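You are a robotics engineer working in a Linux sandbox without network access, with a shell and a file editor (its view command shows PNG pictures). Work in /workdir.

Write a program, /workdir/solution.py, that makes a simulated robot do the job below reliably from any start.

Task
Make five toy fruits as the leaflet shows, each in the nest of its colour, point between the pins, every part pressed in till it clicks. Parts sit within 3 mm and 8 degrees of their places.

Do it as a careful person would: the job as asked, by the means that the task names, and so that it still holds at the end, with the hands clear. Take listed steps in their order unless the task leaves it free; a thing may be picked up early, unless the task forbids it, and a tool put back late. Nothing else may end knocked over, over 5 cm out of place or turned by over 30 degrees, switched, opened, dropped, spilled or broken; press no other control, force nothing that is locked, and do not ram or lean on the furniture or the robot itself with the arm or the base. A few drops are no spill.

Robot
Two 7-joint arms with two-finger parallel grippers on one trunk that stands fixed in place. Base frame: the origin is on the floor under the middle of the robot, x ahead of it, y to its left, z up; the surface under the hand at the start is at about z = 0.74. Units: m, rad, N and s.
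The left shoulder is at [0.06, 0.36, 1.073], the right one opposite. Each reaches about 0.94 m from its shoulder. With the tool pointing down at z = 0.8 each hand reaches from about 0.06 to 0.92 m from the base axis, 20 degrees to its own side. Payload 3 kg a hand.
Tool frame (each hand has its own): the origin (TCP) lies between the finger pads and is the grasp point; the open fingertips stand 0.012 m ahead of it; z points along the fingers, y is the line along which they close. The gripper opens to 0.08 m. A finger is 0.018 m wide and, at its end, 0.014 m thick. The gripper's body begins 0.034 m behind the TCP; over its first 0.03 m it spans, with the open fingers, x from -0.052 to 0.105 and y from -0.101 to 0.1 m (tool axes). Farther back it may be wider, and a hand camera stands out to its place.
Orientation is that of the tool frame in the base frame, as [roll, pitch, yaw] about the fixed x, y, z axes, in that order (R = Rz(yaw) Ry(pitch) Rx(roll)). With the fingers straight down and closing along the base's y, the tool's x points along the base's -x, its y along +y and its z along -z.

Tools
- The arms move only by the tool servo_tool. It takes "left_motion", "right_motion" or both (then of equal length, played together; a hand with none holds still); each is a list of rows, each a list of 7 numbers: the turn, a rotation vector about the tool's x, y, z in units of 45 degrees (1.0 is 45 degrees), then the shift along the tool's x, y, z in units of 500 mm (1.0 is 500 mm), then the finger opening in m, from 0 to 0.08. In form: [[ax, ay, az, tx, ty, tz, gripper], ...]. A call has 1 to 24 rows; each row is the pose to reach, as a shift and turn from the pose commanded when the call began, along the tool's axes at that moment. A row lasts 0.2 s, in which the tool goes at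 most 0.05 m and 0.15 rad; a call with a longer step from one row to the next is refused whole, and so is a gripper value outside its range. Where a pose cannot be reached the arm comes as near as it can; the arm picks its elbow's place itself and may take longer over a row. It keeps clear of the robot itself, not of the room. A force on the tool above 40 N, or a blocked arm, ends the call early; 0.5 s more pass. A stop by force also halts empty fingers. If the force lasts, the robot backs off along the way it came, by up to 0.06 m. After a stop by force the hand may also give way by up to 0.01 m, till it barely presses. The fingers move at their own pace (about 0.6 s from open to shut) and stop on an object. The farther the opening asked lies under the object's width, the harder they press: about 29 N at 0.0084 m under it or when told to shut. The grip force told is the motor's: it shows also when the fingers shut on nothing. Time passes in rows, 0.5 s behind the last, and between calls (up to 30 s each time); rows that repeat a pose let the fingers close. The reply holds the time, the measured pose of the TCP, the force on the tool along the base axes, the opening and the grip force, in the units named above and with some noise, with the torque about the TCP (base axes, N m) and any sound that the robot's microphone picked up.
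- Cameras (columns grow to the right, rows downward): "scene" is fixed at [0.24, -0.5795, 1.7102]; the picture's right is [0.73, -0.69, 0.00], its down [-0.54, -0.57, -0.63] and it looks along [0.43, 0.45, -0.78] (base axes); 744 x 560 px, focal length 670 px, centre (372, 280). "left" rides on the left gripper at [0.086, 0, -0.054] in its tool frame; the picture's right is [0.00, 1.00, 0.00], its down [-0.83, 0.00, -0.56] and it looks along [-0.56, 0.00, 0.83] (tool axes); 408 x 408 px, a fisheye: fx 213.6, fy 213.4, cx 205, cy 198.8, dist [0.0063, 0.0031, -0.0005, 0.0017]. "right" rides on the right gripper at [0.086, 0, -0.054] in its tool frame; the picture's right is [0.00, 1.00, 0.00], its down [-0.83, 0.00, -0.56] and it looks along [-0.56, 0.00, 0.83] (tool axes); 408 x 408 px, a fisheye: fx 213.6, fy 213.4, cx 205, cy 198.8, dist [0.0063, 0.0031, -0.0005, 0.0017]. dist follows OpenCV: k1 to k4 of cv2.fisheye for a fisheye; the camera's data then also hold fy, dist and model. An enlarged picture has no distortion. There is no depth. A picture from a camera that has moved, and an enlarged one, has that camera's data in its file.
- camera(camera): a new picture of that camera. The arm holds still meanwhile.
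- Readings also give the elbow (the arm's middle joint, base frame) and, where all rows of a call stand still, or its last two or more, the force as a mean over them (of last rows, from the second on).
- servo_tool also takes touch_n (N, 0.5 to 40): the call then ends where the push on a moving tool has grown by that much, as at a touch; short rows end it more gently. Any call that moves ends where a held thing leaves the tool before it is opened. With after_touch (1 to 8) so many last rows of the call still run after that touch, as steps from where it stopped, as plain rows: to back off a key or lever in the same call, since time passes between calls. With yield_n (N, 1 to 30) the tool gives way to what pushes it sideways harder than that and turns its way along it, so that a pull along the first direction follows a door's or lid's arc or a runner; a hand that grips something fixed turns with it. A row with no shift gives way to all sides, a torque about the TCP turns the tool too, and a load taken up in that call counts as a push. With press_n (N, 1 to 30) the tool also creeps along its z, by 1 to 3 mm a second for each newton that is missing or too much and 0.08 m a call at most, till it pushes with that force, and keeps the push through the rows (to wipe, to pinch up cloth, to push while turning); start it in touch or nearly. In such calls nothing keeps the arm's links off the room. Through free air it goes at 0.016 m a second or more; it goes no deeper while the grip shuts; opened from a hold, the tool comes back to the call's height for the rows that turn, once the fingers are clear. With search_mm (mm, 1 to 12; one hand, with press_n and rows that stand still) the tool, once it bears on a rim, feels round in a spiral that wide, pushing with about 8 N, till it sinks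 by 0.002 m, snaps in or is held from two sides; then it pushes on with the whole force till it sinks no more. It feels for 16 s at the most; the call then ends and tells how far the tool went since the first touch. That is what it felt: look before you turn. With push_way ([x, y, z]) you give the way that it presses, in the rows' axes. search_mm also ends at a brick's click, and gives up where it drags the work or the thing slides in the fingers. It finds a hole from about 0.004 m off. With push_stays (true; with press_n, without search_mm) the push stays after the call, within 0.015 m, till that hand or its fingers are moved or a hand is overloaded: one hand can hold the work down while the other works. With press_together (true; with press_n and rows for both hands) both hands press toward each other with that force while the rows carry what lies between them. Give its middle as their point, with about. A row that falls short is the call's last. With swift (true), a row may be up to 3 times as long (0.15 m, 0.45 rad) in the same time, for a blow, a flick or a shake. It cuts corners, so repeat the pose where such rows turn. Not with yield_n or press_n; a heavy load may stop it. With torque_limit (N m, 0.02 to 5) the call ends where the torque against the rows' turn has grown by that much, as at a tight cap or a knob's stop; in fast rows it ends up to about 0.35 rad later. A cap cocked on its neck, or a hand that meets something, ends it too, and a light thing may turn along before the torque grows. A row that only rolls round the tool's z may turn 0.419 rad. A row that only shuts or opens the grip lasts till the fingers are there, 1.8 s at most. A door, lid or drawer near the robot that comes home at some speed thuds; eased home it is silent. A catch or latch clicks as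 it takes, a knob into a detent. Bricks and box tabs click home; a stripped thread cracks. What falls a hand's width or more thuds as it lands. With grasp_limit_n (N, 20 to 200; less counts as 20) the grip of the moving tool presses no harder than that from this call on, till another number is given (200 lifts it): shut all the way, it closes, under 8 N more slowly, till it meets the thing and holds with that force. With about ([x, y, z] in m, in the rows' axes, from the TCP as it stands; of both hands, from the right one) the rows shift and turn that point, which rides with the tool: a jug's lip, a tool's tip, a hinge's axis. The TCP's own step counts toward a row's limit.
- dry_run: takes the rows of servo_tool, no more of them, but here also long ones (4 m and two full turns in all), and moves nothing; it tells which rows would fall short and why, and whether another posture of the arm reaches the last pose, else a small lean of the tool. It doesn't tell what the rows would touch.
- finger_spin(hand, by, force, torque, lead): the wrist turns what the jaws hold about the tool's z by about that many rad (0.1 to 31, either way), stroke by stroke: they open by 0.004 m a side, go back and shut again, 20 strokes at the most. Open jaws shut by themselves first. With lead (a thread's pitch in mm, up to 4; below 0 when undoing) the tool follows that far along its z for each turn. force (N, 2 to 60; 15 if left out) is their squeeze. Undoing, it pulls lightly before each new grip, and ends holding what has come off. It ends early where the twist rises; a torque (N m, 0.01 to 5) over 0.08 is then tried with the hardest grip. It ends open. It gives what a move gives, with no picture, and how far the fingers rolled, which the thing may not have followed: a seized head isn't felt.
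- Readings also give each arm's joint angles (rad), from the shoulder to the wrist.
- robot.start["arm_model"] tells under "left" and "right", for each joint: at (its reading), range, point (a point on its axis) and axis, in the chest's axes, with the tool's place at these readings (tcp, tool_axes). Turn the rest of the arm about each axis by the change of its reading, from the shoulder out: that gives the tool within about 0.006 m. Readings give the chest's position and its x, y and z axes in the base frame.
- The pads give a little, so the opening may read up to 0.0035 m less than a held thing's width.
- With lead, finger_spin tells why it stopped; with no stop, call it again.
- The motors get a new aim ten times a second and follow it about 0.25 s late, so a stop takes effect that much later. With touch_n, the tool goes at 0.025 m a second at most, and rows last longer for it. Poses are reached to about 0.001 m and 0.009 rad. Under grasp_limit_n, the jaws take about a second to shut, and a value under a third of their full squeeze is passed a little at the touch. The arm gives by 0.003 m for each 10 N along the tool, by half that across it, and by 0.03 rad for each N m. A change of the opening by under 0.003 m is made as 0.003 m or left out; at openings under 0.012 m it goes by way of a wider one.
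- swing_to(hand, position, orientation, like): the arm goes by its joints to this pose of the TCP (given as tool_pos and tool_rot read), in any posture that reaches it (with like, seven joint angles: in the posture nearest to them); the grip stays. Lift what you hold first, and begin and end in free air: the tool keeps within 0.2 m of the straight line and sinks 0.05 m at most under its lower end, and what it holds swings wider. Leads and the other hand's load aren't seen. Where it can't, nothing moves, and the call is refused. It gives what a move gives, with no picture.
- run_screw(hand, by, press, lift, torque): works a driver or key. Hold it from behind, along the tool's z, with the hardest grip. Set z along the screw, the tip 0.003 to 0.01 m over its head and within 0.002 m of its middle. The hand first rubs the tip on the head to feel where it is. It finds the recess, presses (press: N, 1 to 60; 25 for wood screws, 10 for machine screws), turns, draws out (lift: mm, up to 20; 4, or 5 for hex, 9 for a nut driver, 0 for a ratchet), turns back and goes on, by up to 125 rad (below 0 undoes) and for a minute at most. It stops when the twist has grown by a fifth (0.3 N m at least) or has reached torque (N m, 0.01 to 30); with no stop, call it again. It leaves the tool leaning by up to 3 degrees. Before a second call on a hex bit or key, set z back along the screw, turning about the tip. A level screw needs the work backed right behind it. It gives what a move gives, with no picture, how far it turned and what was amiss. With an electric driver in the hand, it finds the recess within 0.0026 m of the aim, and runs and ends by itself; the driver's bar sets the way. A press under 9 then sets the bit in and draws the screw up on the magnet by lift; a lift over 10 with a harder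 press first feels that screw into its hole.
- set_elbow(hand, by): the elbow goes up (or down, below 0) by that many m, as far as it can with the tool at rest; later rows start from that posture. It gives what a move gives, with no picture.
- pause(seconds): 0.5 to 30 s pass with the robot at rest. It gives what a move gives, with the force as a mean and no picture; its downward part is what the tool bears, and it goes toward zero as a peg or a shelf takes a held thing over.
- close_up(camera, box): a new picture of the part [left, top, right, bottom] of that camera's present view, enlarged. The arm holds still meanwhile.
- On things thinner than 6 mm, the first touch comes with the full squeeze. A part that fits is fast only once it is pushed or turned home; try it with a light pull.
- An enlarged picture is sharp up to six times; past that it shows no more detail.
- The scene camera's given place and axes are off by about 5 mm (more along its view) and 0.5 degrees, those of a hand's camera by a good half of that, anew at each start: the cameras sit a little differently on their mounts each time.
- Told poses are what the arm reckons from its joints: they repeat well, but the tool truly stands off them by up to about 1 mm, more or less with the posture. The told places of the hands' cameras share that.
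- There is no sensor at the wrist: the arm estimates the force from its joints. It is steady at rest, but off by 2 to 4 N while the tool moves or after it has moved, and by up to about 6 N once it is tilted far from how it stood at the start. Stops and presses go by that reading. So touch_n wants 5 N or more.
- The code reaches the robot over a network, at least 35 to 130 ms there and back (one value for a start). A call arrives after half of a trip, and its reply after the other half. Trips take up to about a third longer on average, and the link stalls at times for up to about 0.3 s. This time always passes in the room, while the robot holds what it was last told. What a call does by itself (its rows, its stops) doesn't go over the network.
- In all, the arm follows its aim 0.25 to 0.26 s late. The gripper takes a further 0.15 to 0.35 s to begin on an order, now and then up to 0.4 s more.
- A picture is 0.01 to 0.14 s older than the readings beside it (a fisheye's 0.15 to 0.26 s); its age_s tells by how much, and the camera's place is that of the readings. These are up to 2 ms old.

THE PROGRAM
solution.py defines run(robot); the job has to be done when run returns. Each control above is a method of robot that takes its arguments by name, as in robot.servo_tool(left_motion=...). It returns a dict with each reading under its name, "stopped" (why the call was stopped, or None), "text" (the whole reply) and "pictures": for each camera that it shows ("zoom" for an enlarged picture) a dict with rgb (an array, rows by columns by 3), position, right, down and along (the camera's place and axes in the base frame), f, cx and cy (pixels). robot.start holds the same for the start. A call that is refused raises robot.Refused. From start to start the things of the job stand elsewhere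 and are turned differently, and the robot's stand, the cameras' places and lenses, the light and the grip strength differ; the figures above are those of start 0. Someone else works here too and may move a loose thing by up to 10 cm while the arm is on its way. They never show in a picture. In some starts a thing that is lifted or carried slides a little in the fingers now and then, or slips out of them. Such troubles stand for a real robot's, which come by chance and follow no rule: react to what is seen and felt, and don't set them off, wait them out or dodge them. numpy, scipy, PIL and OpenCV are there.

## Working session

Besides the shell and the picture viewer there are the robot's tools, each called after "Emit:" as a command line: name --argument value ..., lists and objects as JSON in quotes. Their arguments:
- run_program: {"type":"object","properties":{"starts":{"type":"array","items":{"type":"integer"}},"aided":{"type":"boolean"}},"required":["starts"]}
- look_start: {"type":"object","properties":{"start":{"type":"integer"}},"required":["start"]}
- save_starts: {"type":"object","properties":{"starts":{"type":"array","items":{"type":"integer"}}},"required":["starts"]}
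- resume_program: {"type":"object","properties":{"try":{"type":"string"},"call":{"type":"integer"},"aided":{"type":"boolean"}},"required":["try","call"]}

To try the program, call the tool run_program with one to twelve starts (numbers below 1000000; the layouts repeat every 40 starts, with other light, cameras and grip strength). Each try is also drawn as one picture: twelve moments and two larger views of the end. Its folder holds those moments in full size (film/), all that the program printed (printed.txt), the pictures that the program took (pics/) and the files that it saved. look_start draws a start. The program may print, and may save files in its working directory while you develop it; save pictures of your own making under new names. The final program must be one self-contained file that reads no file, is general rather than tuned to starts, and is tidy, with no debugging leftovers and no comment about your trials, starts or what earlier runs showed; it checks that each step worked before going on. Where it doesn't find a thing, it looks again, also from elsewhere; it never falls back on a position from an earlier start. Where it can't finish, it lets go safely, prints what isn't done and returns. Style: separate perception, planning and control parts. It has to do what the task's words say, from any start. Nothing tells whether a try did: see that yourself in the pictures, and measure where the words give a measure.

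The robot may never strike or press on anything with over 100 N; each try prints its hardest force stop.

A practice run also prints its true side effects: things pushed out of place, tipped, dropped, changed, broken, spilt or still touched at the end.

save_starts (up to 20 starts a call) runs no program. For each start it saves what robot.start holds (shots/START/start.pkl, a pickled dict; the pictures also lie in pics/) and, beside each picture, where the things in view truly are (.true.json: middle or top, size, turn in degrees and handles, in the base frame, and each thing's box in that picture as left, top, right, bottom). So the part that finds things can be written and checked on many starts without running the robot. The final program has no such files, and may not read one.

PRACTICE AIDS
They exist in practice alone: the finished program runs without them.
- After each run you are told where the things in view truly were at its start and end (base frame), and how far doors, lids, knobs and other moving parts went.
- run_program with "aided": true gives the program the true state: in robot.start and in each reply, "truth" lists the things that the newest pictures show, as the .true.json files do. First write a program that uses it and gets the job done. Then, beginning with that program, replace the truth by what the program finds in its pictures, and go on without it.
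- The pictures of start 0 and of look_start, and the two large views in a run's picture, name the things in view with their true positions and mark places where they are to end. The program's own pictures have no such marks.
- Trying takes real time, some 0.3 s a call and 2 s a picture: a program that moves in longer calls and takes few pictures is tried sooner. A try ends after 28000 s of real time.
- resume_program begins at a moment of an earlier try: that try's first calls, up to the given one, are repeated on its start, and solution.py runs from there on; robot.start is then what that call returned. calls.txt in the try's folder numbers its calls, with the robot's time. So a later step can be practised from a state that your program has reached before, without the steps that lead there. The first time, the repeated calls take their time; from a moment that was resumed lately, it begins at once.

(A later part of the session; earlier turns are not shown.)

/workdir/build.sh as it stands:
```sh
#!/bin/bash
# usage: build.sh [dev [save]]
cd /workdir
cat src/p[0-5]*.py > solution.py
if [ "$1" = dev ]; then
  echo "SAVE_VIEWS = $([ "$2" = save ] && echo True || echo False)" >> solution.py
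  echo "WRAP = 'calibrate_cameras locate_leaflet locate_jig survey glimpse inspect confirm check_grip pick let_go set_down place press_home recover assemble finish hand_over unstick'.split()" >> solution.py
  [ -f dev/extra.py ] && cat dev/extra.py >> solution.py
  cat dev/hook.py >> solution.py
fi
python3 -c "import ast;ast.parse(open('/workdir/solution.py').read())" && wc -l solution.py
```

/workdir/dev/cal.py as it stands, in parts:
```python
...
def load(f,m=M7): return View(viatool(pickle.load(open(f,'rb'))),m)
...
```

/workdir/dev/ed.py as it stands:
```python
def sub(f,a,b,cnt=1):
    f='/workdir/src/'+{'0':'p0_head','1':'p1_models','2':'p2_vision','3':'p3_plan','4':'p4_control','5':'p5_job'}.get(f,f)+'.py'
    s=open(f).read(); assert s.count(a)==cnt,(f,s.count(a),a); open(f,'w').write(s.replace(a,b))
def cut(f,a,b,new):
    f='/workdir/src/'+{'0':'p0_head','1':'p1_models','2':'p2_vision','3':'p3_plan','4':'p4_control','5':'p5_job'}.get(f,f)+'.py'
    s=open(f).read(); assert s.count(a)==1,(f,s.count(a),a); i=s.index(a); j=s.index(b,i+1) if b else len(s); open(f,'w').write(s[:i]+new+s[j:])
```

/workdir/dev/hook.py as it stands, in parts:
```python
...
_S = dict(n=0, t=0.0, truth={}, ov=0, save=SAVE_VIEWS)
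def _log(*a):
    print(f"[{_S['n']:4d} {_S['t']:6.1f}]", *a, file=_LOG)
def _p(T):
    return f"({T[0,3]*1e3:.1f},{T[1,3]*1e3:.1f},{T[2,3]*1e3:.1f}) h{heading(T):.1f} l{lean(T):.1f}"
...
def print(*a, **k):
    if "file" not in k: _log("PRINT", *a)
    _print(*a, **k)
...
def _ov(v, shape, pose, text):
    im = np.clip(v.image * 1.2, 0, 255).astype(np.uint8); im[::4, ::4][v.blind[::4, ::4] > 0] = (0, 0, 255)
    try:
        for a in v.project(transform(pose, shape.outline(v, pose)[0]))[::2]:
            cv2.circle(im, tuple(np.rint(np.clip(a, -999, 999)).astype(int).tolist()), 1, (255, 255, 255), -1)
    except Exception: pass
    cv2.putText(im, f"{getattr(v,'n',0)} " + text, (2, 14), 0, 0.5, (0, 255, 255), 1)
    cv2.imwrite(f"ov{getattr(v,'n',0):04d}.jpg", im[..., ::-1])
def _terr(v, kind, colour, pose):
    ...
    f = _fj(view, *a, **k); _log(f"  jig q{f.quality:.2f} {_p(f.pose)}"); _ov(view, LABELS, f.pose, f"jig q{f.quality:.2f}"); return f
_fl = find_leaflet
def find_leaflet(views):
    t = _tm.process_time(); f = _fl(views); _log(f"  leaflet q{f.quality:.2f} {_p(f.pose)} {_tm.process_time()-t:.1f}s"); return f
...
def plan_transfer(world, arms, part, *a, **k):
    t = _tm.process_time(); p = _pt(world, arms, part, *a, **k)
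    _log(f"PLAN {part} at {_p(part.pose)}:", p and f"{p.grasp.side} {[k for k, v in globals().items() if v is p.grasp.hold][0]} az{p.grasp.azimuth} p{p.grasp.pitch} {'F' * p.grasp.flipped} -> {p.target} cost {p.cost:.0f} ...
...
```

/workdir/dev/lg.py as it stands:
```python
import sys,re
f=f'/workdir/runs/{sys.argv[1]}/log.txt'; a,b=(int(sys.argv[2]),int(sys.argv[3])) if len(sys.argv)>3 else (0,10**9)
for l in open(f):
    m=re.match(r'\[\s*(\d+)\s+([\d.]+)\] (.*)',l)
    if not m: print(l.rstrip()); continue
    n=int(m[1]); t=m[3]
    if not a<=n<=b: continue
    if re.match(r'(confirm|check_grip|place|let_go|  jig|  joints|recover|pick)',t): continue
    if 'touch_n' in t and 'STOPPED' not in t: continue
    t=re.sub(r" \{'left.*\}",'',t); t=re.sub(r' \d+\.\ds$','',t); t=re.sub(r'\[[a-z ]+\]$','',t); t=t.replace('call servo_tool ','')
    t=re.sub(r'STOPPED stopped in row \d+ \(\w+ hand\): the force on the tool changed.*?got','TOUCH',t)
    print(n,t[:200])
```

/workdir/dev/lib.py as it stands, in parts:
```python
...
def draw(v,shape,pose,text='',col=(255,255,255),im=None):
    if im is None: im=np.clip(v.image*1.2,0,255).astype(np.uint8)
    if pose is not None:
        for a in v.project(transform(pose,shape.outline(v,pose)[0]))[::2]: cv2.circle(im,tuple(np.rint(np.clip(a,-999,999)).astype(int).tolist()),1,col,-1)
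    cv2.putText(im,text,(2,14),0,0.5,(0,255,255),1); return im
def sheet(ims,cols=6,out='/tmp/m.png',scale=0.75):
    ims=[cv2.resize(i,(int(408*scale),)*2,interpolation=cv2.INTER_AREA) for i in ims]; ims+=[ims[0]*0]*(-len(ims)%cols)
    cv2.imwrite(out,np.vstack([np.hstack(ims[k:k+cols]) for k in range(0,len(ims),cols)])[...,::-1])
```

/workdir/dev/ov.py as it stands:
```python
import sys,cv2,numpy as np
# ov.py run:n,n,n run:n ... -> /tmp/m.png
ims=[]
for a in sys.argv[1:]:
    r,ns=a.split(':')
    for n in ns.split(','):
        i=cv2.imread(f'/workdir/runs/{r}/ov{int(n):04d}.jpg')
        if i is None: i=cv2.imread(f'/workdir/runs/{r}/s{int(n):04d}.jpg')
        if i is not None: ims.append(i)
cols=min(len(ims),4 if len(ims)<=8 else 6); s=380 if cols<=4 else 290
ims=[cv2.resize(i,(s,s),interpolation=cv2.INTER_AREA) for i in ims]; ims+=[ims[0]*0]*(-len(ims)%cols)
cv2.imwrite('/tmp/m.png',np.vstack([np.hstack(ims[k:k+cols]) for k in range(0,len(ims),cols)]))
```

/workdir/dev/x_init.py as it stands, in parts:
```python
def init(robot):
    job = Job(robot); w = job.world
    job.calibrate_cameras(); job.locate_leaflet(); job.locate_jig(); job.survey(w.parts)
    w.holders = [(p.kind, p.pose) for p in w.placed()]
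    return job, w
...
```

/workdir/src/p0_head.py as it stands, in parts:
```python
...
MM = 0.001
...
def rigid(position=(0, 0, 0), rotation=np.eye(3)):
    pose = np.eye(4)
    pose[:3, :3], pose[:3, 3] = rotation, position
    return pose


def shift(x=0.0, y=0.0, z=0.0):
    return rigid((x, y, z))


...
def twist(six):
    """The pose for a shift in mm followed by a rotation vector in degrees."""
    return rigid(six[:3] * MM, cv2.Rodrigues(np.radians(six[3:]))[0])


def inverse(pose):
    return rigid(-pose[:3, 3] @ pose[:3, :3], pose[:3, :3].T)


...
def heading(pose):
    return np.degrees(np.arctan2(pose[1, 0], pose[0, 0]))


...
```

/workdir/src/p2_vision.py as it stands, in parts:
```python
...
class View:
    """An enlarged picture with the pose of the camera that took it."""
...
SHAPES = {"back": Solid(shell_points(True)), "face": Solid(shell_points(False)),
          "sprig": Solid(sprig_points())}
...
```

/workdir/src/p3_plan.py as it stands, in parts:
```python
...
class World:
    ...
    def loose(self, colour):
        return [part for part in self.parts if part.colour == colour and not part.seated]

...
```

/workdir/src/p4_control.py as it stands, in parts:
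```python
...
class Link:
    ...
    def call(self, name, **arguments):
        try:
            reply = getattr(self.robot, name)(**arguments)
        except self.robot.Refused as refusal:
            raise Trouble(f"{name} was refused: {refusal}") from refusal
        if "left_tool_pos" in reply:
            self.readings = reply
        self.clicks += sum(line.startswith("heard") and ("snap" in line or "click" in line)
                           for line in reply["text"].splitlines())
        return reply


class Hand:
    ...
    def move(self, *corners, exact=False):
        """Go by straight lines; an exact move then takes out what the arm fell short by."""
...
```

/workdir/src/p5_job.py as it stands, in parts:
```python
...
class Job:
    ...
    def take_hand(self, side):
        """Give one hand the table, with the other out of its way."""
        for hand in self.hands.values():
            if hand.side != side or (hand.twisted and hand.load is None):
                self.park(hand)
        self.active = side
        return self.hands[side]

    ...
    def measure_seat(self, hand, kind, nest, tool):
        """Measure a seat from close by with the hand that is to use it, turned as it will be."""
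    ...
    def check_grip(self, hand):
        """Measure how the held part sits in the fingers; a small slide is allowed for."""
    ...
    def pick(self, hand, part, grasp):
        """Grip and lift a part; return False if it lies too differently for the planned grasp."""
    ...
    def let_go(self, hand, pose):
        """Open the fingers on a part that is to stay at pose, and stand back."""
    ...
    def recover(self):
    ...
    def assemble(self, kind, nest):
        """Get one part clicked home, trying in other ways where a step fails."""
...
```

View /tmp/m.png

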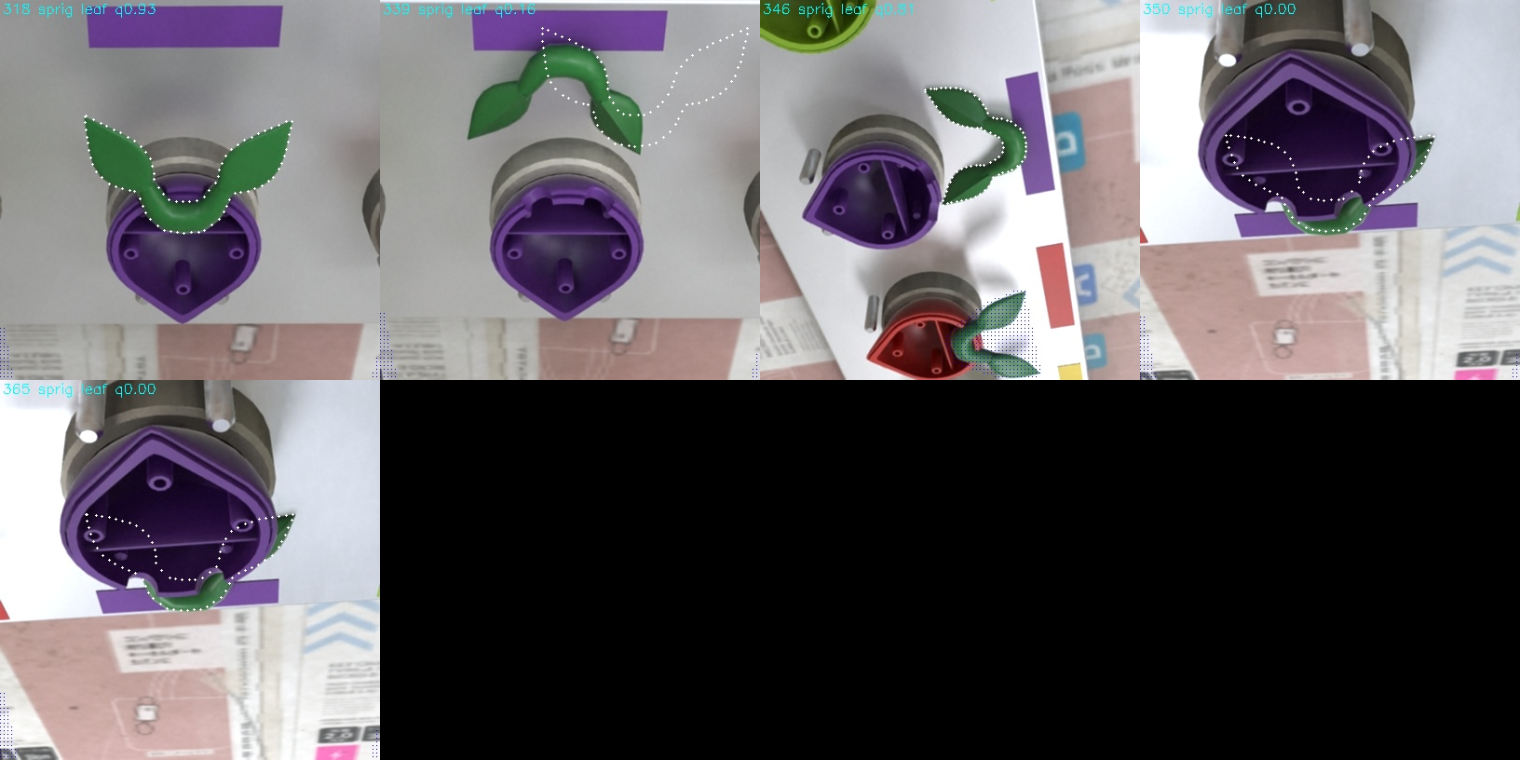

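```bash
cd /workdir && grep -E "jig q" runs/028_start8/log.txt | cut -c1-100; python3 dev/lg.py 028_start8 60 292 | grep -E "assemble|slide|snap" | cut -c1-140;  python3 dev/lg.py 028_start5 478 510
```

```text
[  26   31.4]   jig q0.97 (579.6,-133.6,752.0) h-0.1 l0.0
[  74   69.1]   jig q1.00 (579.4,-133.7,751.5) h0.0 l0.0
[ 152  188.8]   jig q1.00 (579.5,-133.4,751.3) h0.0 l0.0
[ 176  227.1]   jig q1.00 (579.6,-133.8,751.5) h0.0 l0.0
[ 202  274.3]   jig q1.00 (579.6,-133.7,751.4) h-0.0 l0.0
[ 225  320.2]   jig q1.00 (579.7,-134.0,751.7) h-0.0 l0.0
60 assemble back orange
75   slide d[0.3 0.4 0.7] r[0. 0. 0.] 0.0329
80    {'press_n': 14}  ['heard: snap'] [-5.2, 3.7, 14.7] [0.6252, -0.01, 0.776] 0.0328
83 assemble sprig orange
95   slide d[-0.4  0.2  0.8] r[ 0. -0. -0.] 0.0382
109    {'press_n': 16}  ['heard: snap'] [-5.5, 4.4, 15.5] [0.6094, -0.0102, 0.7854] 0.0
111 assemble face orange
128   slide d[ 0.4  0.1 -0.2] r[ 0.  0. -0.] 0.0328
132    {'press_n': 14}  ['heard: snap'] [-4.4, -2.6, 14.1] [0.6246, -0.0102, 0.7828] 0.0328
135 assemble back yellow
153   slide d[0.4 0.5 0.1] r[-0. -0. -0.] 0.0328
158    {'press_n': 14}  ['heard: snap'] [-5.8, 3.4, 13.8] [0.6245, -0.0717, 0.7762] 0.0328
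161 assemble back red
177   slide d[ 0.6  0.4 -0.1] r[ 0. -0.  0.] 0.0328
182    {'press_n': 14}  ['heard: snap'] [-7.1, 6.9, 14.8] [0.6247, -0.1341, 0.7763] 0.0328
185 assemble back purple
203   slide d[ 1.1  0.1 -0.5] r[-0.  0. -0.] 0.0328
208    {'press_n': 14}  ['heard: snap'] [-5.7, 7.4, 15.3] [0.6237, -0.1958, 0.7761] 0.0328
211 assemble back green
226   slide d[ 0.5 -0.  -0.3] r[-0. -0. -0.] 0.0326
231    {'press_n': 14}  ['heard: snap'] [-3.7, -3.7, 14.2] [0.6243, -0.2579, 0.7765] 0.0326
234 assemble sprig yellow
248   slide d[-0.9  0.   1.2] r[ 0. -0. -0.] 0.0382
261    {'press_n': 16}  ['heard: snap'] [-6.5, -4.7, 14.3] [0.6086, -0.0713, 0.7858] 0.0
263 assemble sprig red
275   slide d[-0.5  0.2  0.5] r[ 0.  0. -0.] 0.0382
291    {'press_n': 16}  ['heard: snap'] [-5.0, -4.7, 14.4] [0.6093, -0.1328, 0.7857] 0.0
478    {'press_n': 30}  [] [-12.9, -2.9, 29.8] [0.6753, -0.2576, 0.8002] 0.0
480 inspect green face shell 
487   find3 face green q0.94 (674.7,-258.4,771.2) h-1.4 l2.5 ERR [ 0.3 -0.4 -8.8] yaw -0.4 
487 PLAN green face shell at (674.7,-258.4,771.2) h-1.4 l2.5: right TIP_HOLD az0 p0  -> seat cost 3
491   find1 face green q0.98 (674.8,-258.4,771.1) h1.4 l2.2 ERR [ 0.4 -0.3 -8.9] yaw 2.4 
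498    {}  ['heard: pop'] [0.2, -1.6, -0.8] [0.6746, -0.2593, 0.817] 0.033
498   grip d[ 0.5  0.5 10.3] r[   0.2 -179.9    0.2] 0.033
501   find1 face green q0.53 (675.2,-258.3,817.4) h-0.8 l0.4 ERR [ 0.8 -0.4 -8.6] yaw 2.2 
501   find1 face green q0.65 (674.4,-258.5,817.7) h-2.9 l2.9 ERR [ 0.  -0.7 -8.4] yaw 0.1 
501   slide d[-0.2 -0.6 -0.3] r[-2.1  2.6 -2. ] 0.033
506    {'press_n': 14}  ['heard: snap'] [-8.2, -1.5, 14.0] [0.6746, -0.2584, 0.7816] 0.033
509 finish
509 PRINT All five fruits are made.
510 END cpu 38.550321369
```

```bash
cd /workdir && python3 dev/lg.py 028_start5 448 478; python3 dev/lg.py 028_start8 263 292; python3 dev/ov.py 028_start5:462,463,464,465,466,467,468,469,470,471,472,473,474,487 2>/dev/null
```

```text
448 assemble face green
448 PLAN green face shell at (759.0,-469.6,759.7) h30.6 l0.4: right TIP_HOLD az0 p0  -> seat cost 0
451   find1 face green q0.90 (759.2,-470.0,759.4) h31.2 l1.6 ERR [ 0.3 -0.1 -8.7] yaw 0.2 
456   grip d[ 0.1  0.2 11.3] r[  0.1 179.6   0.2] 0.0326
459   find1 face green q0.74 (675.8,-259.0,817.3) h-0.4 l0.5 ERR [ 0.4  0.  -8.7] yaw 0.6 
459   find1 face green q0.77 (675.9,-258.9,817.2) h-0.4 l0.9 ERR [ 0.5  0.  -8.8] yaw 0.6 
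459   slide d[ 0.1 -0.2 -0.6] r[ 0. -0. -0.] 0.0326
464    {'press_n': 14}  [] [-4.0, -0.3, 14.4] [0.6751, -0.2581, 0.7827] 0.0326
465    {'press_n': 21}  [] [-8.9, -2.2, 21.3] [0.6751, -0.2581, 0.7826] 0.0326
466    {}  ['heard: snap'] [0.4, -1.0, -0.7] [0.6753, -0.2582, 0.782] 0.0398
470   find1 face green q1.00 (674.9,-258.3,770.7) h0.2 l0.1 ERR [ 0.5 -0.3 -9.3] yaw 1.2 
470 press_home green face shell 
476    {'press_n': 16}  [] [-6.3, -1.6, 15.4] [0.6752, -0.2576, 0.8003] 0.0
477    {'press_n': 23}  [] [-10.0, -2.3, 23.4] [0.6753, -0.2576, 0.8002] 0.0
478    {'press_n': 30}  [] [-12.9, -2.9, 29.8] [0.6753, -0.2576, 0.8002] 0.0
263 assemble sprig red
263 PLAN sprig at (748.8,-180.0,757.6) h2.3 l6.1: right LEAF_HOLD az0 p0  -> seat cost 2
266   find1 sprig leaf q1.00 (748.6,-179.7,757.9) h2.4 l5.5 ERR [ 0.   0.3 -0.1] yaw 0.4 
267   find1 sprig leaf q0.93 (749.8,-242.8,757.3) h8.6 l6.1 ERR [ 0.2  0.1 -0.7] yaw 0.6 
272   grip d[-9.9 -0.2  5. ] r[  -0.4 -179.9   -0. ] 0.0382
275   find1 sprig leaf q0.85 (632.8,-134.3,823.9) h0.2 l0.1 ERR [-0.8 -0.3 -0.1] yaw 0.2 
275   find1 sprig leaf q0.92 (633.1,-134.3,823.7) h-0.4 l0.1 ERR [-0.5 -0.3 -0.3] yaw -0.4 
275   slide d[-0.5  0.2  0.5] r[ 0.  0. -0.] 0.0382
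285   find1 sprig leaf q0.91 (604.1,-133.6,772.4) h-1.5 l0.4 ERR [-0.5  0.5  0.4] yaw -0.5 
285 press_home sprig 
291    {'press_n': 16}  ['heard: snap'] [-5.0, -4.7, 14.4] [0.6093, -0.1328, 0.7857] 0.0
```

View /tmp/m.png

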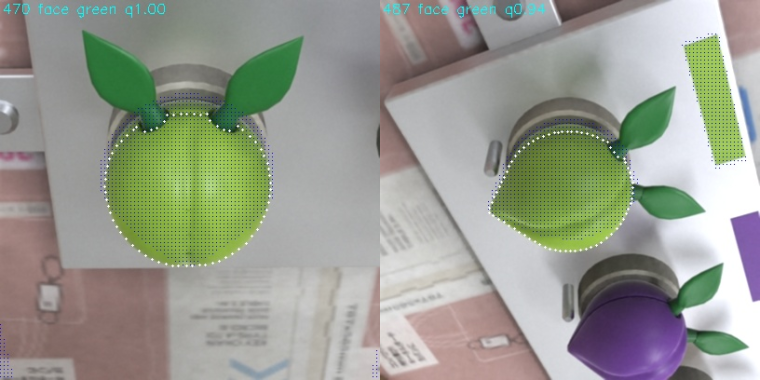

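```bash
cd /workdir && ls runs/028_start8/pics | sed -n '95,135p' | tr '\n' ' '; sed -n '304,308p' runs/028_start8/calls.txt; grep -c close_up runs/028_start8/calls.txt; cat dev/lib.py | head -40; grep -n mount runs/028_start8/log.txt
```

```text
066_zoom.json 066_zoom.png 067_zoom.json 067_zoom.png 071_zoom.json 071_zoom.png 072_zoom.json 072_zoom.png 073_zoom.json 073_zoom.png 084_zoom.json 084_zoom.png 085_zoom.json 085_zoom.png 099_zoom.json 099_zoom.png 100_zoom.json 100_zoom.png 109_zoom.json 109_zoom.png 110_zoom.json 110_zoom.png 120_zoom.json 120_zoom.png 136_zoom.json 136_zoom.png 137_zoom.json 137_zoom.png 138_zoom.json 138_zoom.png 139_zoom.json 139_zoom.png 149_zoom.json 149_zoom.png 150_zoom.json 150_zoom.png 166_zoom.json 166_zoom.png 167_zoom.json 167_zoom.png 168_zoom.json 304 433.0 s servo_tool
305 435.6 s servo_tool
306 435.7 s close_up
307 435.8 s close_up
308 437.3 s servo_tool
199
import glob,pickle,sys,time
for _f in sorted(glob.glob('/workdir/src/p[0-4]*.py')): exec(compile(open(_f).read(),_f,'exec'))
np.set_printoptions(precision=2,suppress=True,linewidth=170)
def loadview(f,mount=np.zeros(6),white=np.ones(3,np.float32)):
    d=pickle.load(open(f,'rb')); h=d['hand']; st=d['state']; tool=rigid(st[h+'_tool_pos'],Rotation.from_euler('xyz',st[h+'_tool_rot']).as_matrix())
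    v=View(d,tool@CAMERA_MOUNT@twist(mount),white); v.tool=tool; v.hand=h; v.opening=st[h+'_opening']; v.rgb=d['rgb']; return v
def truepose(t):
    k='back' if 'back' in t['name'] else 'face' if 'face' in t['name'] else 'sprig'; T=rigid(t['centre'])@turn('z',t['yaw']+90); c=t['name'].split()[0].replace('dark','leaf')
    if k=='sprig': return k,c,T@shift(0.0006)@turn('y',-6)
    T=T@shift(-0.0036); T[2,3]=0.7597 if k=='back' else 0.7593; return k,c,T
def draw(v,shape,pose,text='',col=(255,255,255),im=None):
    if im is None: im=np.clip(v.image*1.2,0,255).astype(np.uint8)
    if pose is not None:
        for a in v.project(transform(pose,shape.outline(v,pose)[0]))[::2]: cv2.circle(im,tuple(np.rint(np.clip(a,-999,999)).astype(int).tolist()),1,col,-1)
    cv2.putText(im,text,(2,14),0,0.5,(0,255,255),1); return im
def sheet(ims,cols=6,out='/tmp/m.png',scale=0.75):
    ims=[cv2.resize(i,(int(408*scale),)*2,interpolation=cv2.INTER_AREA) for i in ims]; ims+=[ims[0]*0]*(-len(ims)%cols)
    cv2.imwrite(out,np.vstack([np.hstack(ims[k:k+cols]) for k in range(0,len(ims),cols)])[...,::-1])
2:[   8   10.5]   mount q0.97 d[-0.5 -0.1  5.1] r[-0.1 -0.1 -0. ]
3:[  12   13.3]   mount q1.00 d[-4.4  0.8 -7.1] r[-0.  -0.3 -0.2]
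```

```bash
cd /workdir && python3 - <<'EOF'
import glob,json,cv2,numpy as np,re
calls=[l.split() for l in open('runs/028_start8/calls.txt')]
cu=[int(c[0]) for c in calls if c[-1]=='close_up']
zs=sorted(glob.glob('runs/028_start8/pics/*_zoom.png'))
print(len(cu),len(zs))
ims=[]
for n in (94,247,274,306,327):
    i=cu.index(n) if n in cu else None
    print(n,i, zs[i] if i is not None else None)
    if i is not None: ims.append(cv2.imread(zs[i]))
cv2.imwrite('/tmp/m.png',np.hstack(ims))
EOF
```

```text
199 199
94 51 runs/028_start8/pics/109_zoom.png
247 79 runs/028_start8/pics/285_zoom.png
274 84 runs/028_start8/pics/314_zoom.png
306 89 runs/028_start8/pics/348_zoom.png
327 93 runs/028_start8/pics/370_zoom.png
```

View /tmp/m.png

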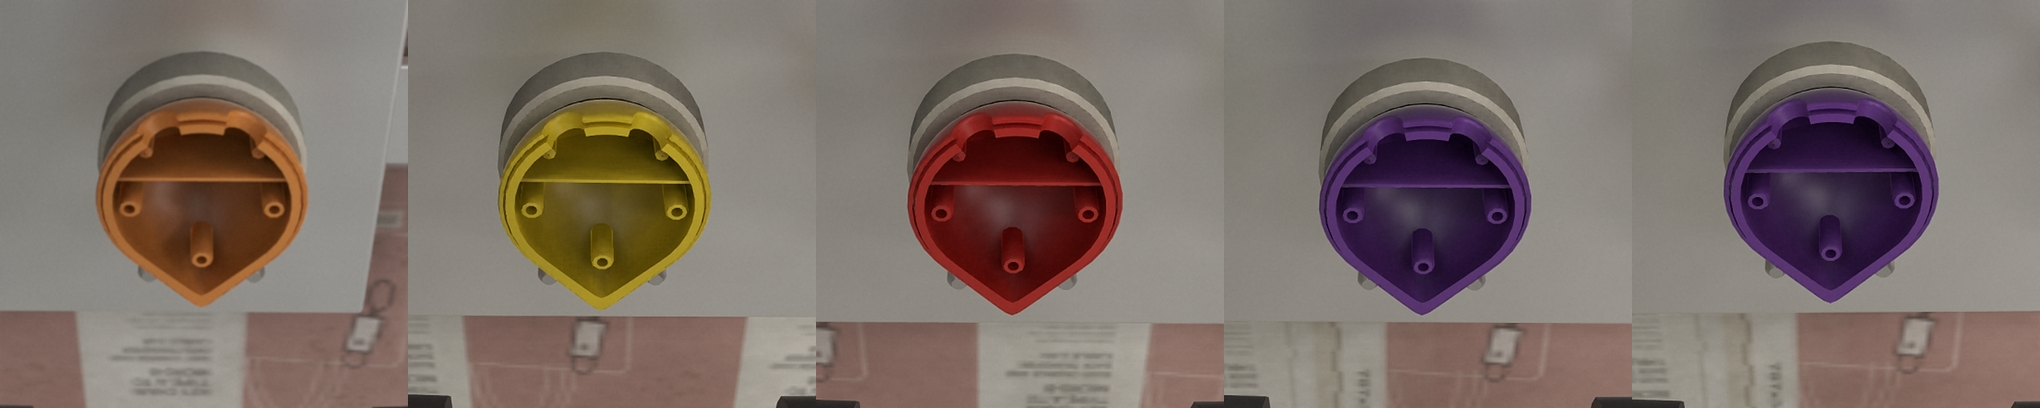

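```bash
cd /workdir/dev && python3 - <<'EOF'
from ed import *
sub('4', '''        self.clicks += sum(line.startswith("heard") and ("snap" in line or "click" in line)
                           for line in reply["text"].splitlines())
''', '''        sounds = " ".join(line for line in reply["text"].splitlines() if line.startswith("heard"))
        self.clicks += sounds.count("snap") + sounds.count("click")
''')
s=open('hook.py').read()
s=s.replace("_fl = find_leaflet\n", '''_fo = fit_outline
def fit_outline(views, shape, colour, guess, *a, **k):
    f = _fo(views, shape, colour, guess, *a, **k)
    if 'visible' in k:
        v = views[0]; _log(f"  seat {colour} q{f.quality:.2f} {_p(guess)} -> {_p(f.pose)} {_terr(v, 'back', colour, f.pose)}"); _ov(v, shape, f.pose, f"seat q{f.quality:.2f}")
        _pk.dump(dict(picture=v.picture, white=v.white, pose=v.pose, tool=v.tool, side=v.side, opening=v.opening, truth=v.truth, colour=colour, guess=guess), open(f"seat{v.n:04d}.pkl", "wb"))
    return f
_fl = find_leaflet
''')
open('hook.py','w').write(s)
EOF
cd /workdir; ./build.sh dev; python3 dev/lg.py 028_start0 395 500; python3 dev/lg.py 028_start9 140 215
```

```text
1668 solution.py
395   find1 face green q0.85 (835.9,-537.7,758.8) h5.3 l2.3 ERR [ 0.5 -0.3 -9.3] yaw -1.7 
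402   grip d[-1.  -0.1 10.8] r[-168.1   32.7  -37.2] 0.0325
406   find1 face yellow q0.96 (705.1,-114.6,812.0) h0.3 l0.1 ERR [ 0.7  0.4 -8. ] yaw 0.3 
406   find1 face yellow q0.97 (705.6,-114.8,812.8) h-0.5 l4.8 ERR [ 1.2  0.1 -6.9] yaw -0.5 
406   slide d[-0.4  0.  -1. ] r[-0. -0. -0.] 0.0325
411    {'press_n': 14}  [] [-2.8, -1.7, 14.0] [0.7225, -0.1208, 0.7838] 0.0328
412    {'press_n': 21}  [] [-5.7, -3.5, 21.0] [0.7226, -0.1208, 0.7835] 0.0328
417   find1 face yellow q0.65 (724.6,-121.3,770.1) h8.4 l0.0 ERR [  0.2   1.2 -10.9] yaw 7.4 
417 inspect yellow face shell 
426   find3 face yellow q0.76 (725.4,-121.4,771.9) h62.9 l27.1 ERR [-1.   3.8 -9.3] yaw 61.9 
426 PLAN yellow face shell at (725.4,-121.4,771.9) h62.9 l27.1: right TIP_HOLD az22 p-20  -> seat cost 97
429   find1 face yellow q0.84 (725.1,-122.2,772.8) h80.7 l27.0 ERR [-2.3  3.3 -9. ] yaw 79.7 
429 PLAN yellow face shell at (725.1,-122.2,772.8) h80.7 l27.0: right TIP_HOLD az0 p-20  -> seat cost 94
431   find1 face yellow q0.80 (724.8,-122.6,772.8) h80.7 l27.0 ERR [-2.6  2.9 -9. ] yaw 79.7 
434    {'touch_n': 7} TOUCH [] [-0.5, 2.1, 1.5] [0.7161, -0.1236, 0.7939] 0.0396
434 PRINT yellow fruit: the fingers met something beside the yellow face shell
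435    call pause {'seconds': 1.5}  [] [-0.3, 2.2, 1.7] [0.7161, -0.1236, 0.7938] 0.0396
436 PLAN yellow face shell at (724.8,-122.6,772.8) h80.7 l27.0: left TIP_HOLD az0 p-20 F -> seat cost 129
441   find1 face yellow q0.61 (725.1,-121.2,773.6) h74.3 l27.1 ERR [-1.9  4.2 -8. ] yaw 73.3 
441 inspect yellow face shell 
450   find3 face yellow q0.83 (725.3,-122.5,772.3) h-28.0 l34.5 ERR [ 0.3 -2.1 -9.6] yaw -29.0 
450 PLAN yellow face shell at (725.3,-122.5,772.3) h-28.0 l34.5: right TIP_HOLD az0 p-15 F -> seat cost 147
457   find1 face yellow q0.87 (726.2,-122.8,773.7) h-2.7 l34.3 ERR [ 1.8 -1.  -7.1] yaw -3.7 
457 PLAN yellow face shell at (726.2,-122.8,773.7) h-2.7 l34.3: right TIP_HOLD az22 p20  -> seat cost 82
461   find1 face yellow q0.97 (724.6,-121.8,772.9) h-4.9 l34.1 ERR [ 0.2 -0.1 -8. ] yaw -5.9 
468   grip d[-0.3  0.1 11.9] r[-30.9 157.3  -5.2] 0.0293
471   find1 face yellow q0.41 (746.9,-114.6,813.8) h0.2 l0.2 ERR [  6.5  -1.6 -14.2] yaw 10.2 
471   find1 face yellow q0.66 (744.8,-113.5,815.1) h1.2 l25.5 ERR [  4.4  -0.5 -12.4] yaw 11.2 
471 PRINT yellow fruit: the yellow face shell has shifted in the fingers
472    call pause {'seconds': 1.5}  [] [1.6, 1.5, 0.7] [0.744, -0.1148, 0.8259] 0.0293
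472 set_down right
474    {'touch_n': 6} TOUCH [] [1.2, 2.4, 0.7] [0.5438, -0.0326, 0.7559] 0.0293
478   find1 face yellow q0.93 (540.4,-33.0,740.0) h-8.1 l1.5 ERR [ 0.   0.5 -8.1] yaw -0.1 
478 PLAN yellow face shell at (540.4,-33.0,740.0) h-8.1 l1.5: right TIP_HOLD az0 p0  -> seat cost 2
480   find1 face yellow q0.91 (540.6,-33.3,739.8) h-7.5 l1.0 ERR [ 0.2  0.3 -8.3] yaw 0.5 
485    {'touch_n': 7} TOUCH [] [1.3, 0.6, 1.9] [0.5414, -0.0337, 0.7528] 0.0382
487   grip d[ 0.7  0.2 13. ] r[  0.4 180.   -0.3] 0.0328
490   find1 face yellow q0.85 (724.4,-121.4,816.0) h-0.0 l0.2 ERR [ 1.   0.6 -9. ] yaw -0.0 
490   find1 face yellow q0.91 (724.0,-121.5,816.2) h-0.1 l2.0 ERR [ 0.6  0.5 -8.9] yaw -0.1 
490   slide d[ 0.6 -0.1 -0.2] r[-0.  0.  0.] 0.0328
495    {'press_n': 14}  ['heard: snap'] [-4.5, -2.3, 14.2] [0.7255, -0.1218, 0.7838] 0.0328
498 assemble face red
498 PLAN red face shell at (770.5,-460.8,759.2) h0.7 l2.7: right TIP_HOLD az0 p0  -> seat cost 2
144   grip d[ 0.3  0.2 10.8] r[   0.1 -179.9    0.3] 0.0329
148   find1 face orange q0.86 (724.5,-9.7,816.2) h0.1 l0.1 ERR [ 0.1  0.3 -8.8] yaw -0.9 
148   find1 face orange q0.87 (724.6,-9.6,816.1) h1.1 l0.3 ERR [ 0.2  0.5 -8.9] yaw 0.1 
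148   slide d[ 0.2 -0.1 -0.9] r[-0. -0.  0.] 0.0329
153    {'press_n': 14}  ['heard: snap'] [-4.7, -4.5, 14.3] [0.725, -0.0095, 0.7826] 0.0329
156 assemble back yellow
156 PLAN yellow back shell at (721.0,180.0,761.0) h18.1 l0.1: left DEEP_HOLD az0 p-5  -> seat cost 10
162   find1 back yellow q0.96 (721.1,180.5,760.4) h18.3 l0.3 ERR [ 0.5 -0.3  8.5] yaw 0.3 
163   find1 back green q0.90 (653.4,174.2,760.0) h-26.8 l1.4 ERR [ 0.6 -0.4  8.1] yaw 0.2 
164   find1 back purple q0.88 (681.8,228.7,760.7) h-166.5 l0.5 ERR [-0.7 -0.1  8.7] yaw 0.5 
171   grip d[0.2 0.3 6.5] r[   0.3 -175.    -0.3] 0.0329
174   find1 back yellow q0.72 (671.6,-71.8,814.0) h-0.1 l0.2 ERR [-1.8 -0.8  9. ] yaw -0.1 
174   find1 back yellow q0.96 (673.7,-71.8,812.2) h-0.1 l5.0 ERR [ 0.2 -0.8  7.6] yaw -0.1 
174   slide d[ 0.4 -0.2 -0.5] r[ 0.1 -5.1 -0. ] 0.0329
178 PRINT yellow fruit: the left arm fell short
179    call pause {'seconds': 1.5}  [] [0.1, -0.3, 0.0] [0.419, -0.4506, 1.0] 0.04
179 set_down left
182    {'touch_n': 6} TOUCH [] [0.9, 1.9, 0.6] [0.5808, -0.0341, 0.7698] 0.0126
186   find1 back yellow q0.94 (582.4,-34.7,756.2) h-39.7 l0.4 ERR [ 1.1 -1.   8.2] yaw 0.3 
186 PLAN yellow back shell at (582.4,-34.7,756.2) h-39.7 l0.4: right DEEP_HOLD az0 p0  -> seat cost 5
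192   find1 back yellow q0.98 (581.6,-34.2,756.4) h-40.2 l0.5 ERR [ 0.3 -0.5  8.4] yaw -0.2 
198   grip d[-0.2 -0.   6.7] r[  0.  179.9  -0.3] 0.0329
201   find1 back yellow q0.94 (680.6,-72.5,812.6) h0.1 l0.0 ERR [0.2 0.5 7.6] yaw 0.1 
201   find1 back yellow q0.95 (680.6,-72.5,812.5) h-0.0 l0.3 ERR [0.2 0.5 7.5] yaw -0.0 
201   slide d[ 0.4  0.1 -0.7] r[ 0. -0. -0.] 0.0329
206    {'press_n': 14}  ['heard: snap'] [-4.8, -3.1, 15.0] [0.7244, -0.0718, 0.7772] 0.0329
209 assemble back red
209 PLAN red back shell at (624.3,119.6,759.1) h102.4 l1.5: right DEEP_HOLD az0 p0  -> seat cost 2
213   find1 back red q0.89 (624.1,119.6,760.0) h103.2 l0.3 ERR [-0.8  0.1  8. ] yaw 0.2 
214   find1 back green q0.81 (652.9,174.7,759.7) h-27.8 l1.2 ERR [0.1 0.  7.8] yaw -0.8 
```

Emit:
run_program --starts '[8]' --aided true

```text
start 8: the program ran to its end; ended at 672 s after 463 calls; force stops 0; side effects: none; picture: runs/029_start8/film.png
truly, at the start (base frame, m): orange back shell middle [0.578, 0.181, 0.752], turned -52.0 degrees; dark leaf sprig middle [0.747, -0.056, 0.758], turned -86.0 degrees; orange face shell middle [0.655, -0.436, 0.768], turned -122.0 degrees; yellow back shell middle [0.71, 0.144, 0.752], turned -92.0 degrees; dark leaf sprig middle [0.748, -0.116, 0.758], turned -97.0 degrees; yellow face shell middle [0.711, -0.476, 0.768], turned -67.0 degrees; red back shell middle [0.596, 0.123, 0.752], turned -7.0 degrees; dark leaf sprig middle [0.748, -0.18, 0.758], turned -88.0 degrees; red face shell middle [0.593, -0.419, 0.768], turned -92.0 degrees; purple back shell middle [0.684, 0.203, 0.752], turned 83.0 degrees; dark leaf sprig middle [0.749, -0.243, 0.758], turned -82.0 degrees; purple face shell middle [0.589, -0.487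, 0.768], turned -152.0 degrees; green back shell middle [0.643, 0.159, 0.752], turned -137.0 degrees; dark leaf sprig middle [0.749, -0.303, 0.758], turned -93.0 degrees; green face shell middle [0.653, -0.499, 0.768], turned -87.0 degrees; small steel tray middle [0.639, 0.161, 0.747], turned 13.0 degrees
truly, at the end (base frame, m): orange back shell middle [0.628, -0.01, 0.762], turned -90.0 degrees; dark leaf sprig middle [0.605, -0.011, 0.771], turned -86.0 degrees; orange face shell middle [0.628, -0.01, 0.78], turned -89.0 degrees; yellow back shell middle [0.628, -0.072, 0.762], turned -89.0 degrees; dark leaf sprig middle [0.605, -0.073, 0.771], turned -87.0 degrees; yellow face shell middle [0.628, -0.072, 0.78], turned -89.0 degrees; red back shell middle [0.628, -0.134, 0.762], turned -90.0 degrees; dark leaf sprig middle [0.605, -0.134, 0.771], turned -89.0 degrees; red face shell middle [0.628, -0.134, 0.78], turned -90.0 degrees; purple back shell middle [0.628, -0.196, 0.762], turned -90.0 degrees; dark leaf sprig middle [0.605, -0.196, 0.771], turned -91.0 degrees; purple face shell middle [0.628, -0.196, 0.78], turned -90.0 degrees; green back shell middle [0.628, -0.258, 0.762], turned -90.0 degrees; dark leaf sprig middle [0.605, -0.258, 0.771], turned -92.0 degrees; green face shell middle [0.628, -0.258, 0.78], turned -90.0 degrees; peg board middle [0.644, -0.463, 0.756], turned -102.0 degrees
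All five fruits are made.
calls 463 time 672.1
```

```bash
cd /workdir && python3 dev/lg.py 029_start8 0 2000 | grep -E "  seat" | cut -c1-150; cd runs/029_start8; N=$(ls seat*.pkl | sed 's/seat0*//;s/.pkl//' | tr '\n' ',' | sed 's/,$//'); cd ../..; python3 dev/ov.py 029_start8:$N 2>/dev/null
```

```text
96   seat orange q0.98 (624.0,-9.9,769.8) h0.0 l0.0 -> (624.6,-9.9,769.7) h0.3 l0.0 ERR [0.2 0.1 7.8] yaw 0.3 
134   seat orange q1.00 (624.6,-9.9,769.7) h0.3 l0.0 -> (624.7,-10.1,769.9) h0.3 l0.1 ERR [ 0.3 -0.1  7.9] yaw 0.3 
257   seat yellow q0.99 (624.0,-72.0,769.3) h0.1 l0.0 -> (624.9,-72.4,769.9) h0.8 l0.1 ERR [ 0.5 -0.3  7.9] yaw -0.2 
288   seat red q0.98 (624.0,-133.7,769.3) h-0.0 l0.0 -> (625.1,-134.0,769.7) h-0.3 l0.0 ERR [0.7 0.  7.7] yaw -0.3 
319   seat purple q1.00 (624.3,-195.9,769.2) h-0.0 l0.0 -> (625.1,-196.0,769.7) h-0.3 l0.0 ERR [ 0.7 -0.1  7.7] yaw -0.3 
349   seat green q0.99 (624.2,-257.9,770.0) h-0.0 l0.0 -> (624.8,-257.9,770.3) h0.2 l0.0 ERR [0.4 0.1 8.3] yaw 0.2 
380   seat yellow q0.99 (624.9,-72.4,769.9) h0.8 l0.1 -> (624.5,-72.1,769.9) h0.8 l0.1 ERR [ 0.1 -0.   7.9] yaw -0.2 
402   seat red q0.98 (625.1,-134.0,769.7) h-0.3 l0.0 -> (625.0,-133.8,769.9) h-0.3 l0.0 ERR [0.6 0.2 7.9] yaw -0.3 
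423   seat purple q0.98 (625.1,-196.0,769.7) h-0.3 l0.0 -> (624.9,-196.2,770.0) h-0.2 l0.0 ERR [ 0.5 -0.2  8. ] yaw -0.2 
454   seat green q0.95 (624.8,-257.9,770.3) h0.2 l0.0 -> (624.8,-258.2,770.2) h0.2 l0.1 ERR [ 0.4 -0.2  8.3] yaw 0.2 
```

View /tmp/m.png

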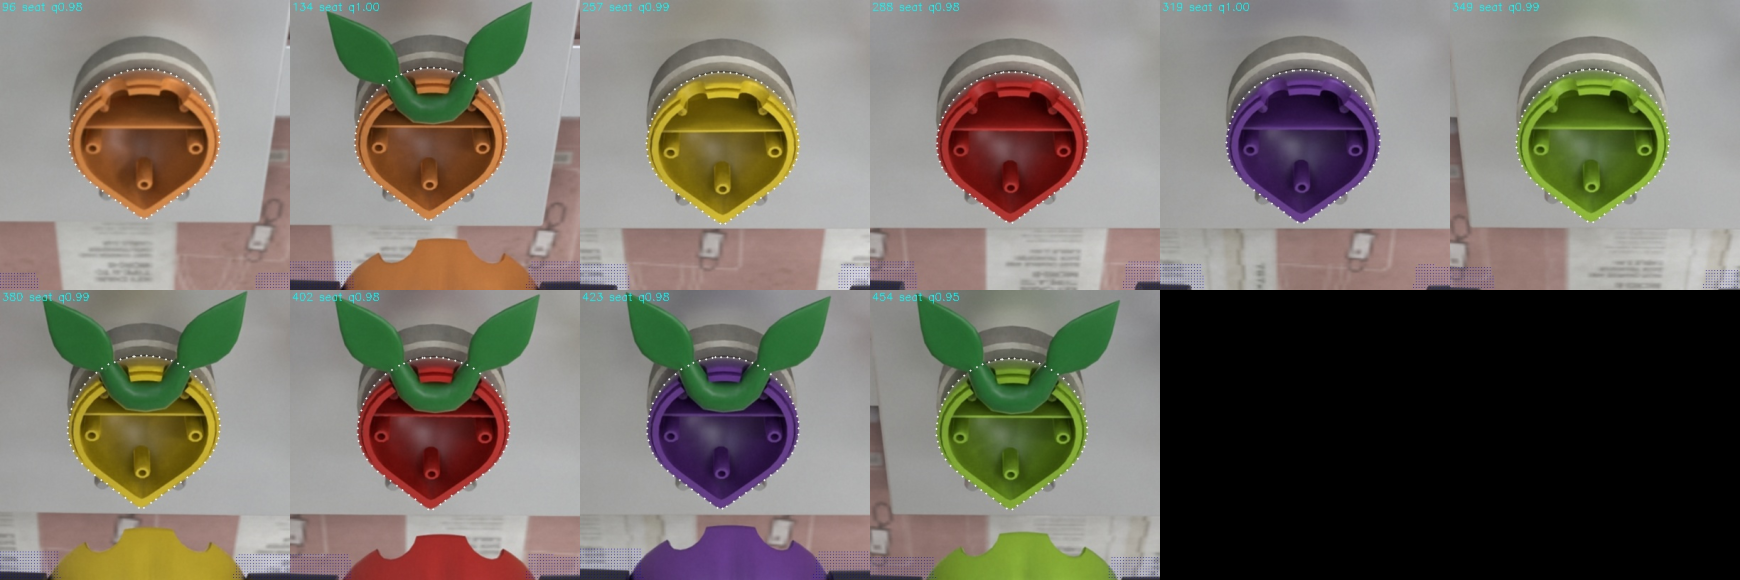

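```bash
cd /workdir && cat runs/028_start8/pics/348_zoom.json; echo; cat > /tmp/t.py <<'EOF'
import sys,json; sys.path.insert(0,'/workdir/dev')
from lib import *
ims=[]
corr=twist(np.array([-4.4,0.8,-7.1,0,-0.3,-0.2]))
for n,col,y in ((109,'orange',-0.010),(285,'yellow',-0.072),(314,'red',-0.134),(348,'purple',-0.196),(370,'purple',-0.196)):
    j=json.load(open(f'runs/028_start8/pics/{n}_zoom.json')); rgb=cv2.imread(f'runs/028_start8/pics/{n}_zoom.png')[...,::-1]
    pose=rigid(j['position'],np.array([j['right'],j['down'],j['along']]).T)
    v=View(dict(rgb=rgb,f=j['f'],cx=j['cx'],cy=j['cy']),pose@corr,np.ones(3,np.float32))
    g=shift(0.6243,y,0.7695)
    f=fit_outline([v],SHAPES['back'],col,g,np.array([2,2,.5,.3,.3,3]),visible=lambda p:p[:,2]>-4*MM)
    print(n,j['position'],j.get('age_s'),f.pose[:3,3]*1e3,heading(f.pose),f.quality)
    ims.append(draw(v,SHAPES['back'],f.pose))
sheet(ims,5)
EOF
python3 /tmp/t.py
```

```text
{"position": [0.5389, -0.1962, 0.8809], "right": [0.0029, 1.0, -0.0015], "down": [0.8266, -0.0016, 0.5629], "along": [0.5628, -0.0029, -0.8266], "f": 910.4, "cx": 164.9, "cy": 157.2, "age_s": 0.206}
109 [0.5368, -0.0096, 0.882] 0.223 [628.84 -14.05 769.99] 0.39643815857406867 0.5232558139534884
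285 [0.537, -0.0713, 0.8807] 0.223 [625.44 -72.03 770.01] -0.431126809416227 0.9886363636363636
314 [0.5378, -0.134, 0.8822] 0.228 [ 625.52 -133.88  769.96] 0.0006753591467867714 0.9772727272727273
348 [0.5389, -0.1962, 0.8809] 0.206 [ 625.91 -195.9   769.9 ] -0.17282781342300232 0.9772727272727273
370 [0.5408, -0.1952, 0.8821] 0.216 [ 625.36 -196.29  769.85] 0.11380686135231094 0.9886363636363636
```

```bash
cd /workdir/dev && cat x_init.py > extra.py && cat >> extra.py <<'EOF'

def truth_of(job, hand, near):
    job.link.call('camera', camera=hand.side)
    tr = _S['truth']; tr = tr['things'] if isinstance(tr, dict) else tr
    t = min([t for t in tr if 'leaf sprig' in t['name']], key=lambda t: np.linalg.norm(np.array(t['centre']) - near))
    b = min([t for t in tr if 'back' in t['name']], key=lambda t: np.linalg.norm(np.array(t['centre']) - near))
    return (np.array(t['centre']) - b['centre']) * 1e3 - [-23, 0, 9], t['yaw'] - b['yaw'], t.get('tilt')
def run(robot):
    job, w = init(robot)
    nest = w.nests[2]
    job.assemble('back', nest)
    seqs = {0: [(0,0,1.5),(-.7,0,1.5),(.7,0,1.5),(1.4,0,1.5),(-1.4,0,1.5),(2,0,1.5),(0,1,1.5),(2.6,0,1.5),(-2,0,1.5),(0,1.8,1.5),(3.2,0,1.5),(-2.6,0,1.5)],
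            1: [(0,0,.5),(0,0,2.5),(1.4,0,2.5),(1.4,0,.5),(-1.4,0,.5),(-1.4,0,2.5),(0,0,-.5),(2,0,-.5),(2,0,.5),(2,0,2.5),(0,0,3.5),(-2,0,.5)]}
    seq = seqs[int(w.jig[0, 3] > 0.6)]
    part = None; spare = sorted(w.loose('leaf'), key=lambda p: -p.pose[1, 3])
    for dx, dy, dz in seq:
        if part is None:
            if not spare: break
            part = spare.pop(0)
        try:
            plan = plan_transfer(w, job.arms, part, nest, job.active, [])
            hand = job.take_hand(plan.grasp.side)
            if not job.pick(hand, part, plan.grasp): job.pick(hand, part, plan.grasp)
            seat = job.measure_seat(hand, 'sprig', nest, w.seat('sprig', nest) @ inverse(hand.grip))
            job.check_grip(hand)
            tool = shift(dx * MM, dy * MM) @ seat @ inverse(hand.grip)
            hand.move(shift(z=0.03) @ tool); hand.move(shift(z=6 * MM) @ tool, exact=True); hand.move(shift(z=dz * MM) @ tool, exact=True)
            a = truth_of(job, hand, seat[:3, 3])
            job.let_go(hand, seat)
            b = truth_of(job, hand, seat[:3, 3])
            print((dx, dy, dz), 'held', *a, '-> lies', *b, 'stray' * part.stray, np.round((inverse(seat) @ part.pose)[:3, 3] * 1e3, 1))
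            if part.stray:
                part.missing = True; part = None
                nest = [n for n in w.nests if not n.parts][0]; job.assemble('back', nest)
        except Trouble as t:
            print('trouble', t); job.recover(); part = None
EOF
cd .. && ./build.sh dev
```

```text
1774 solution.py
```

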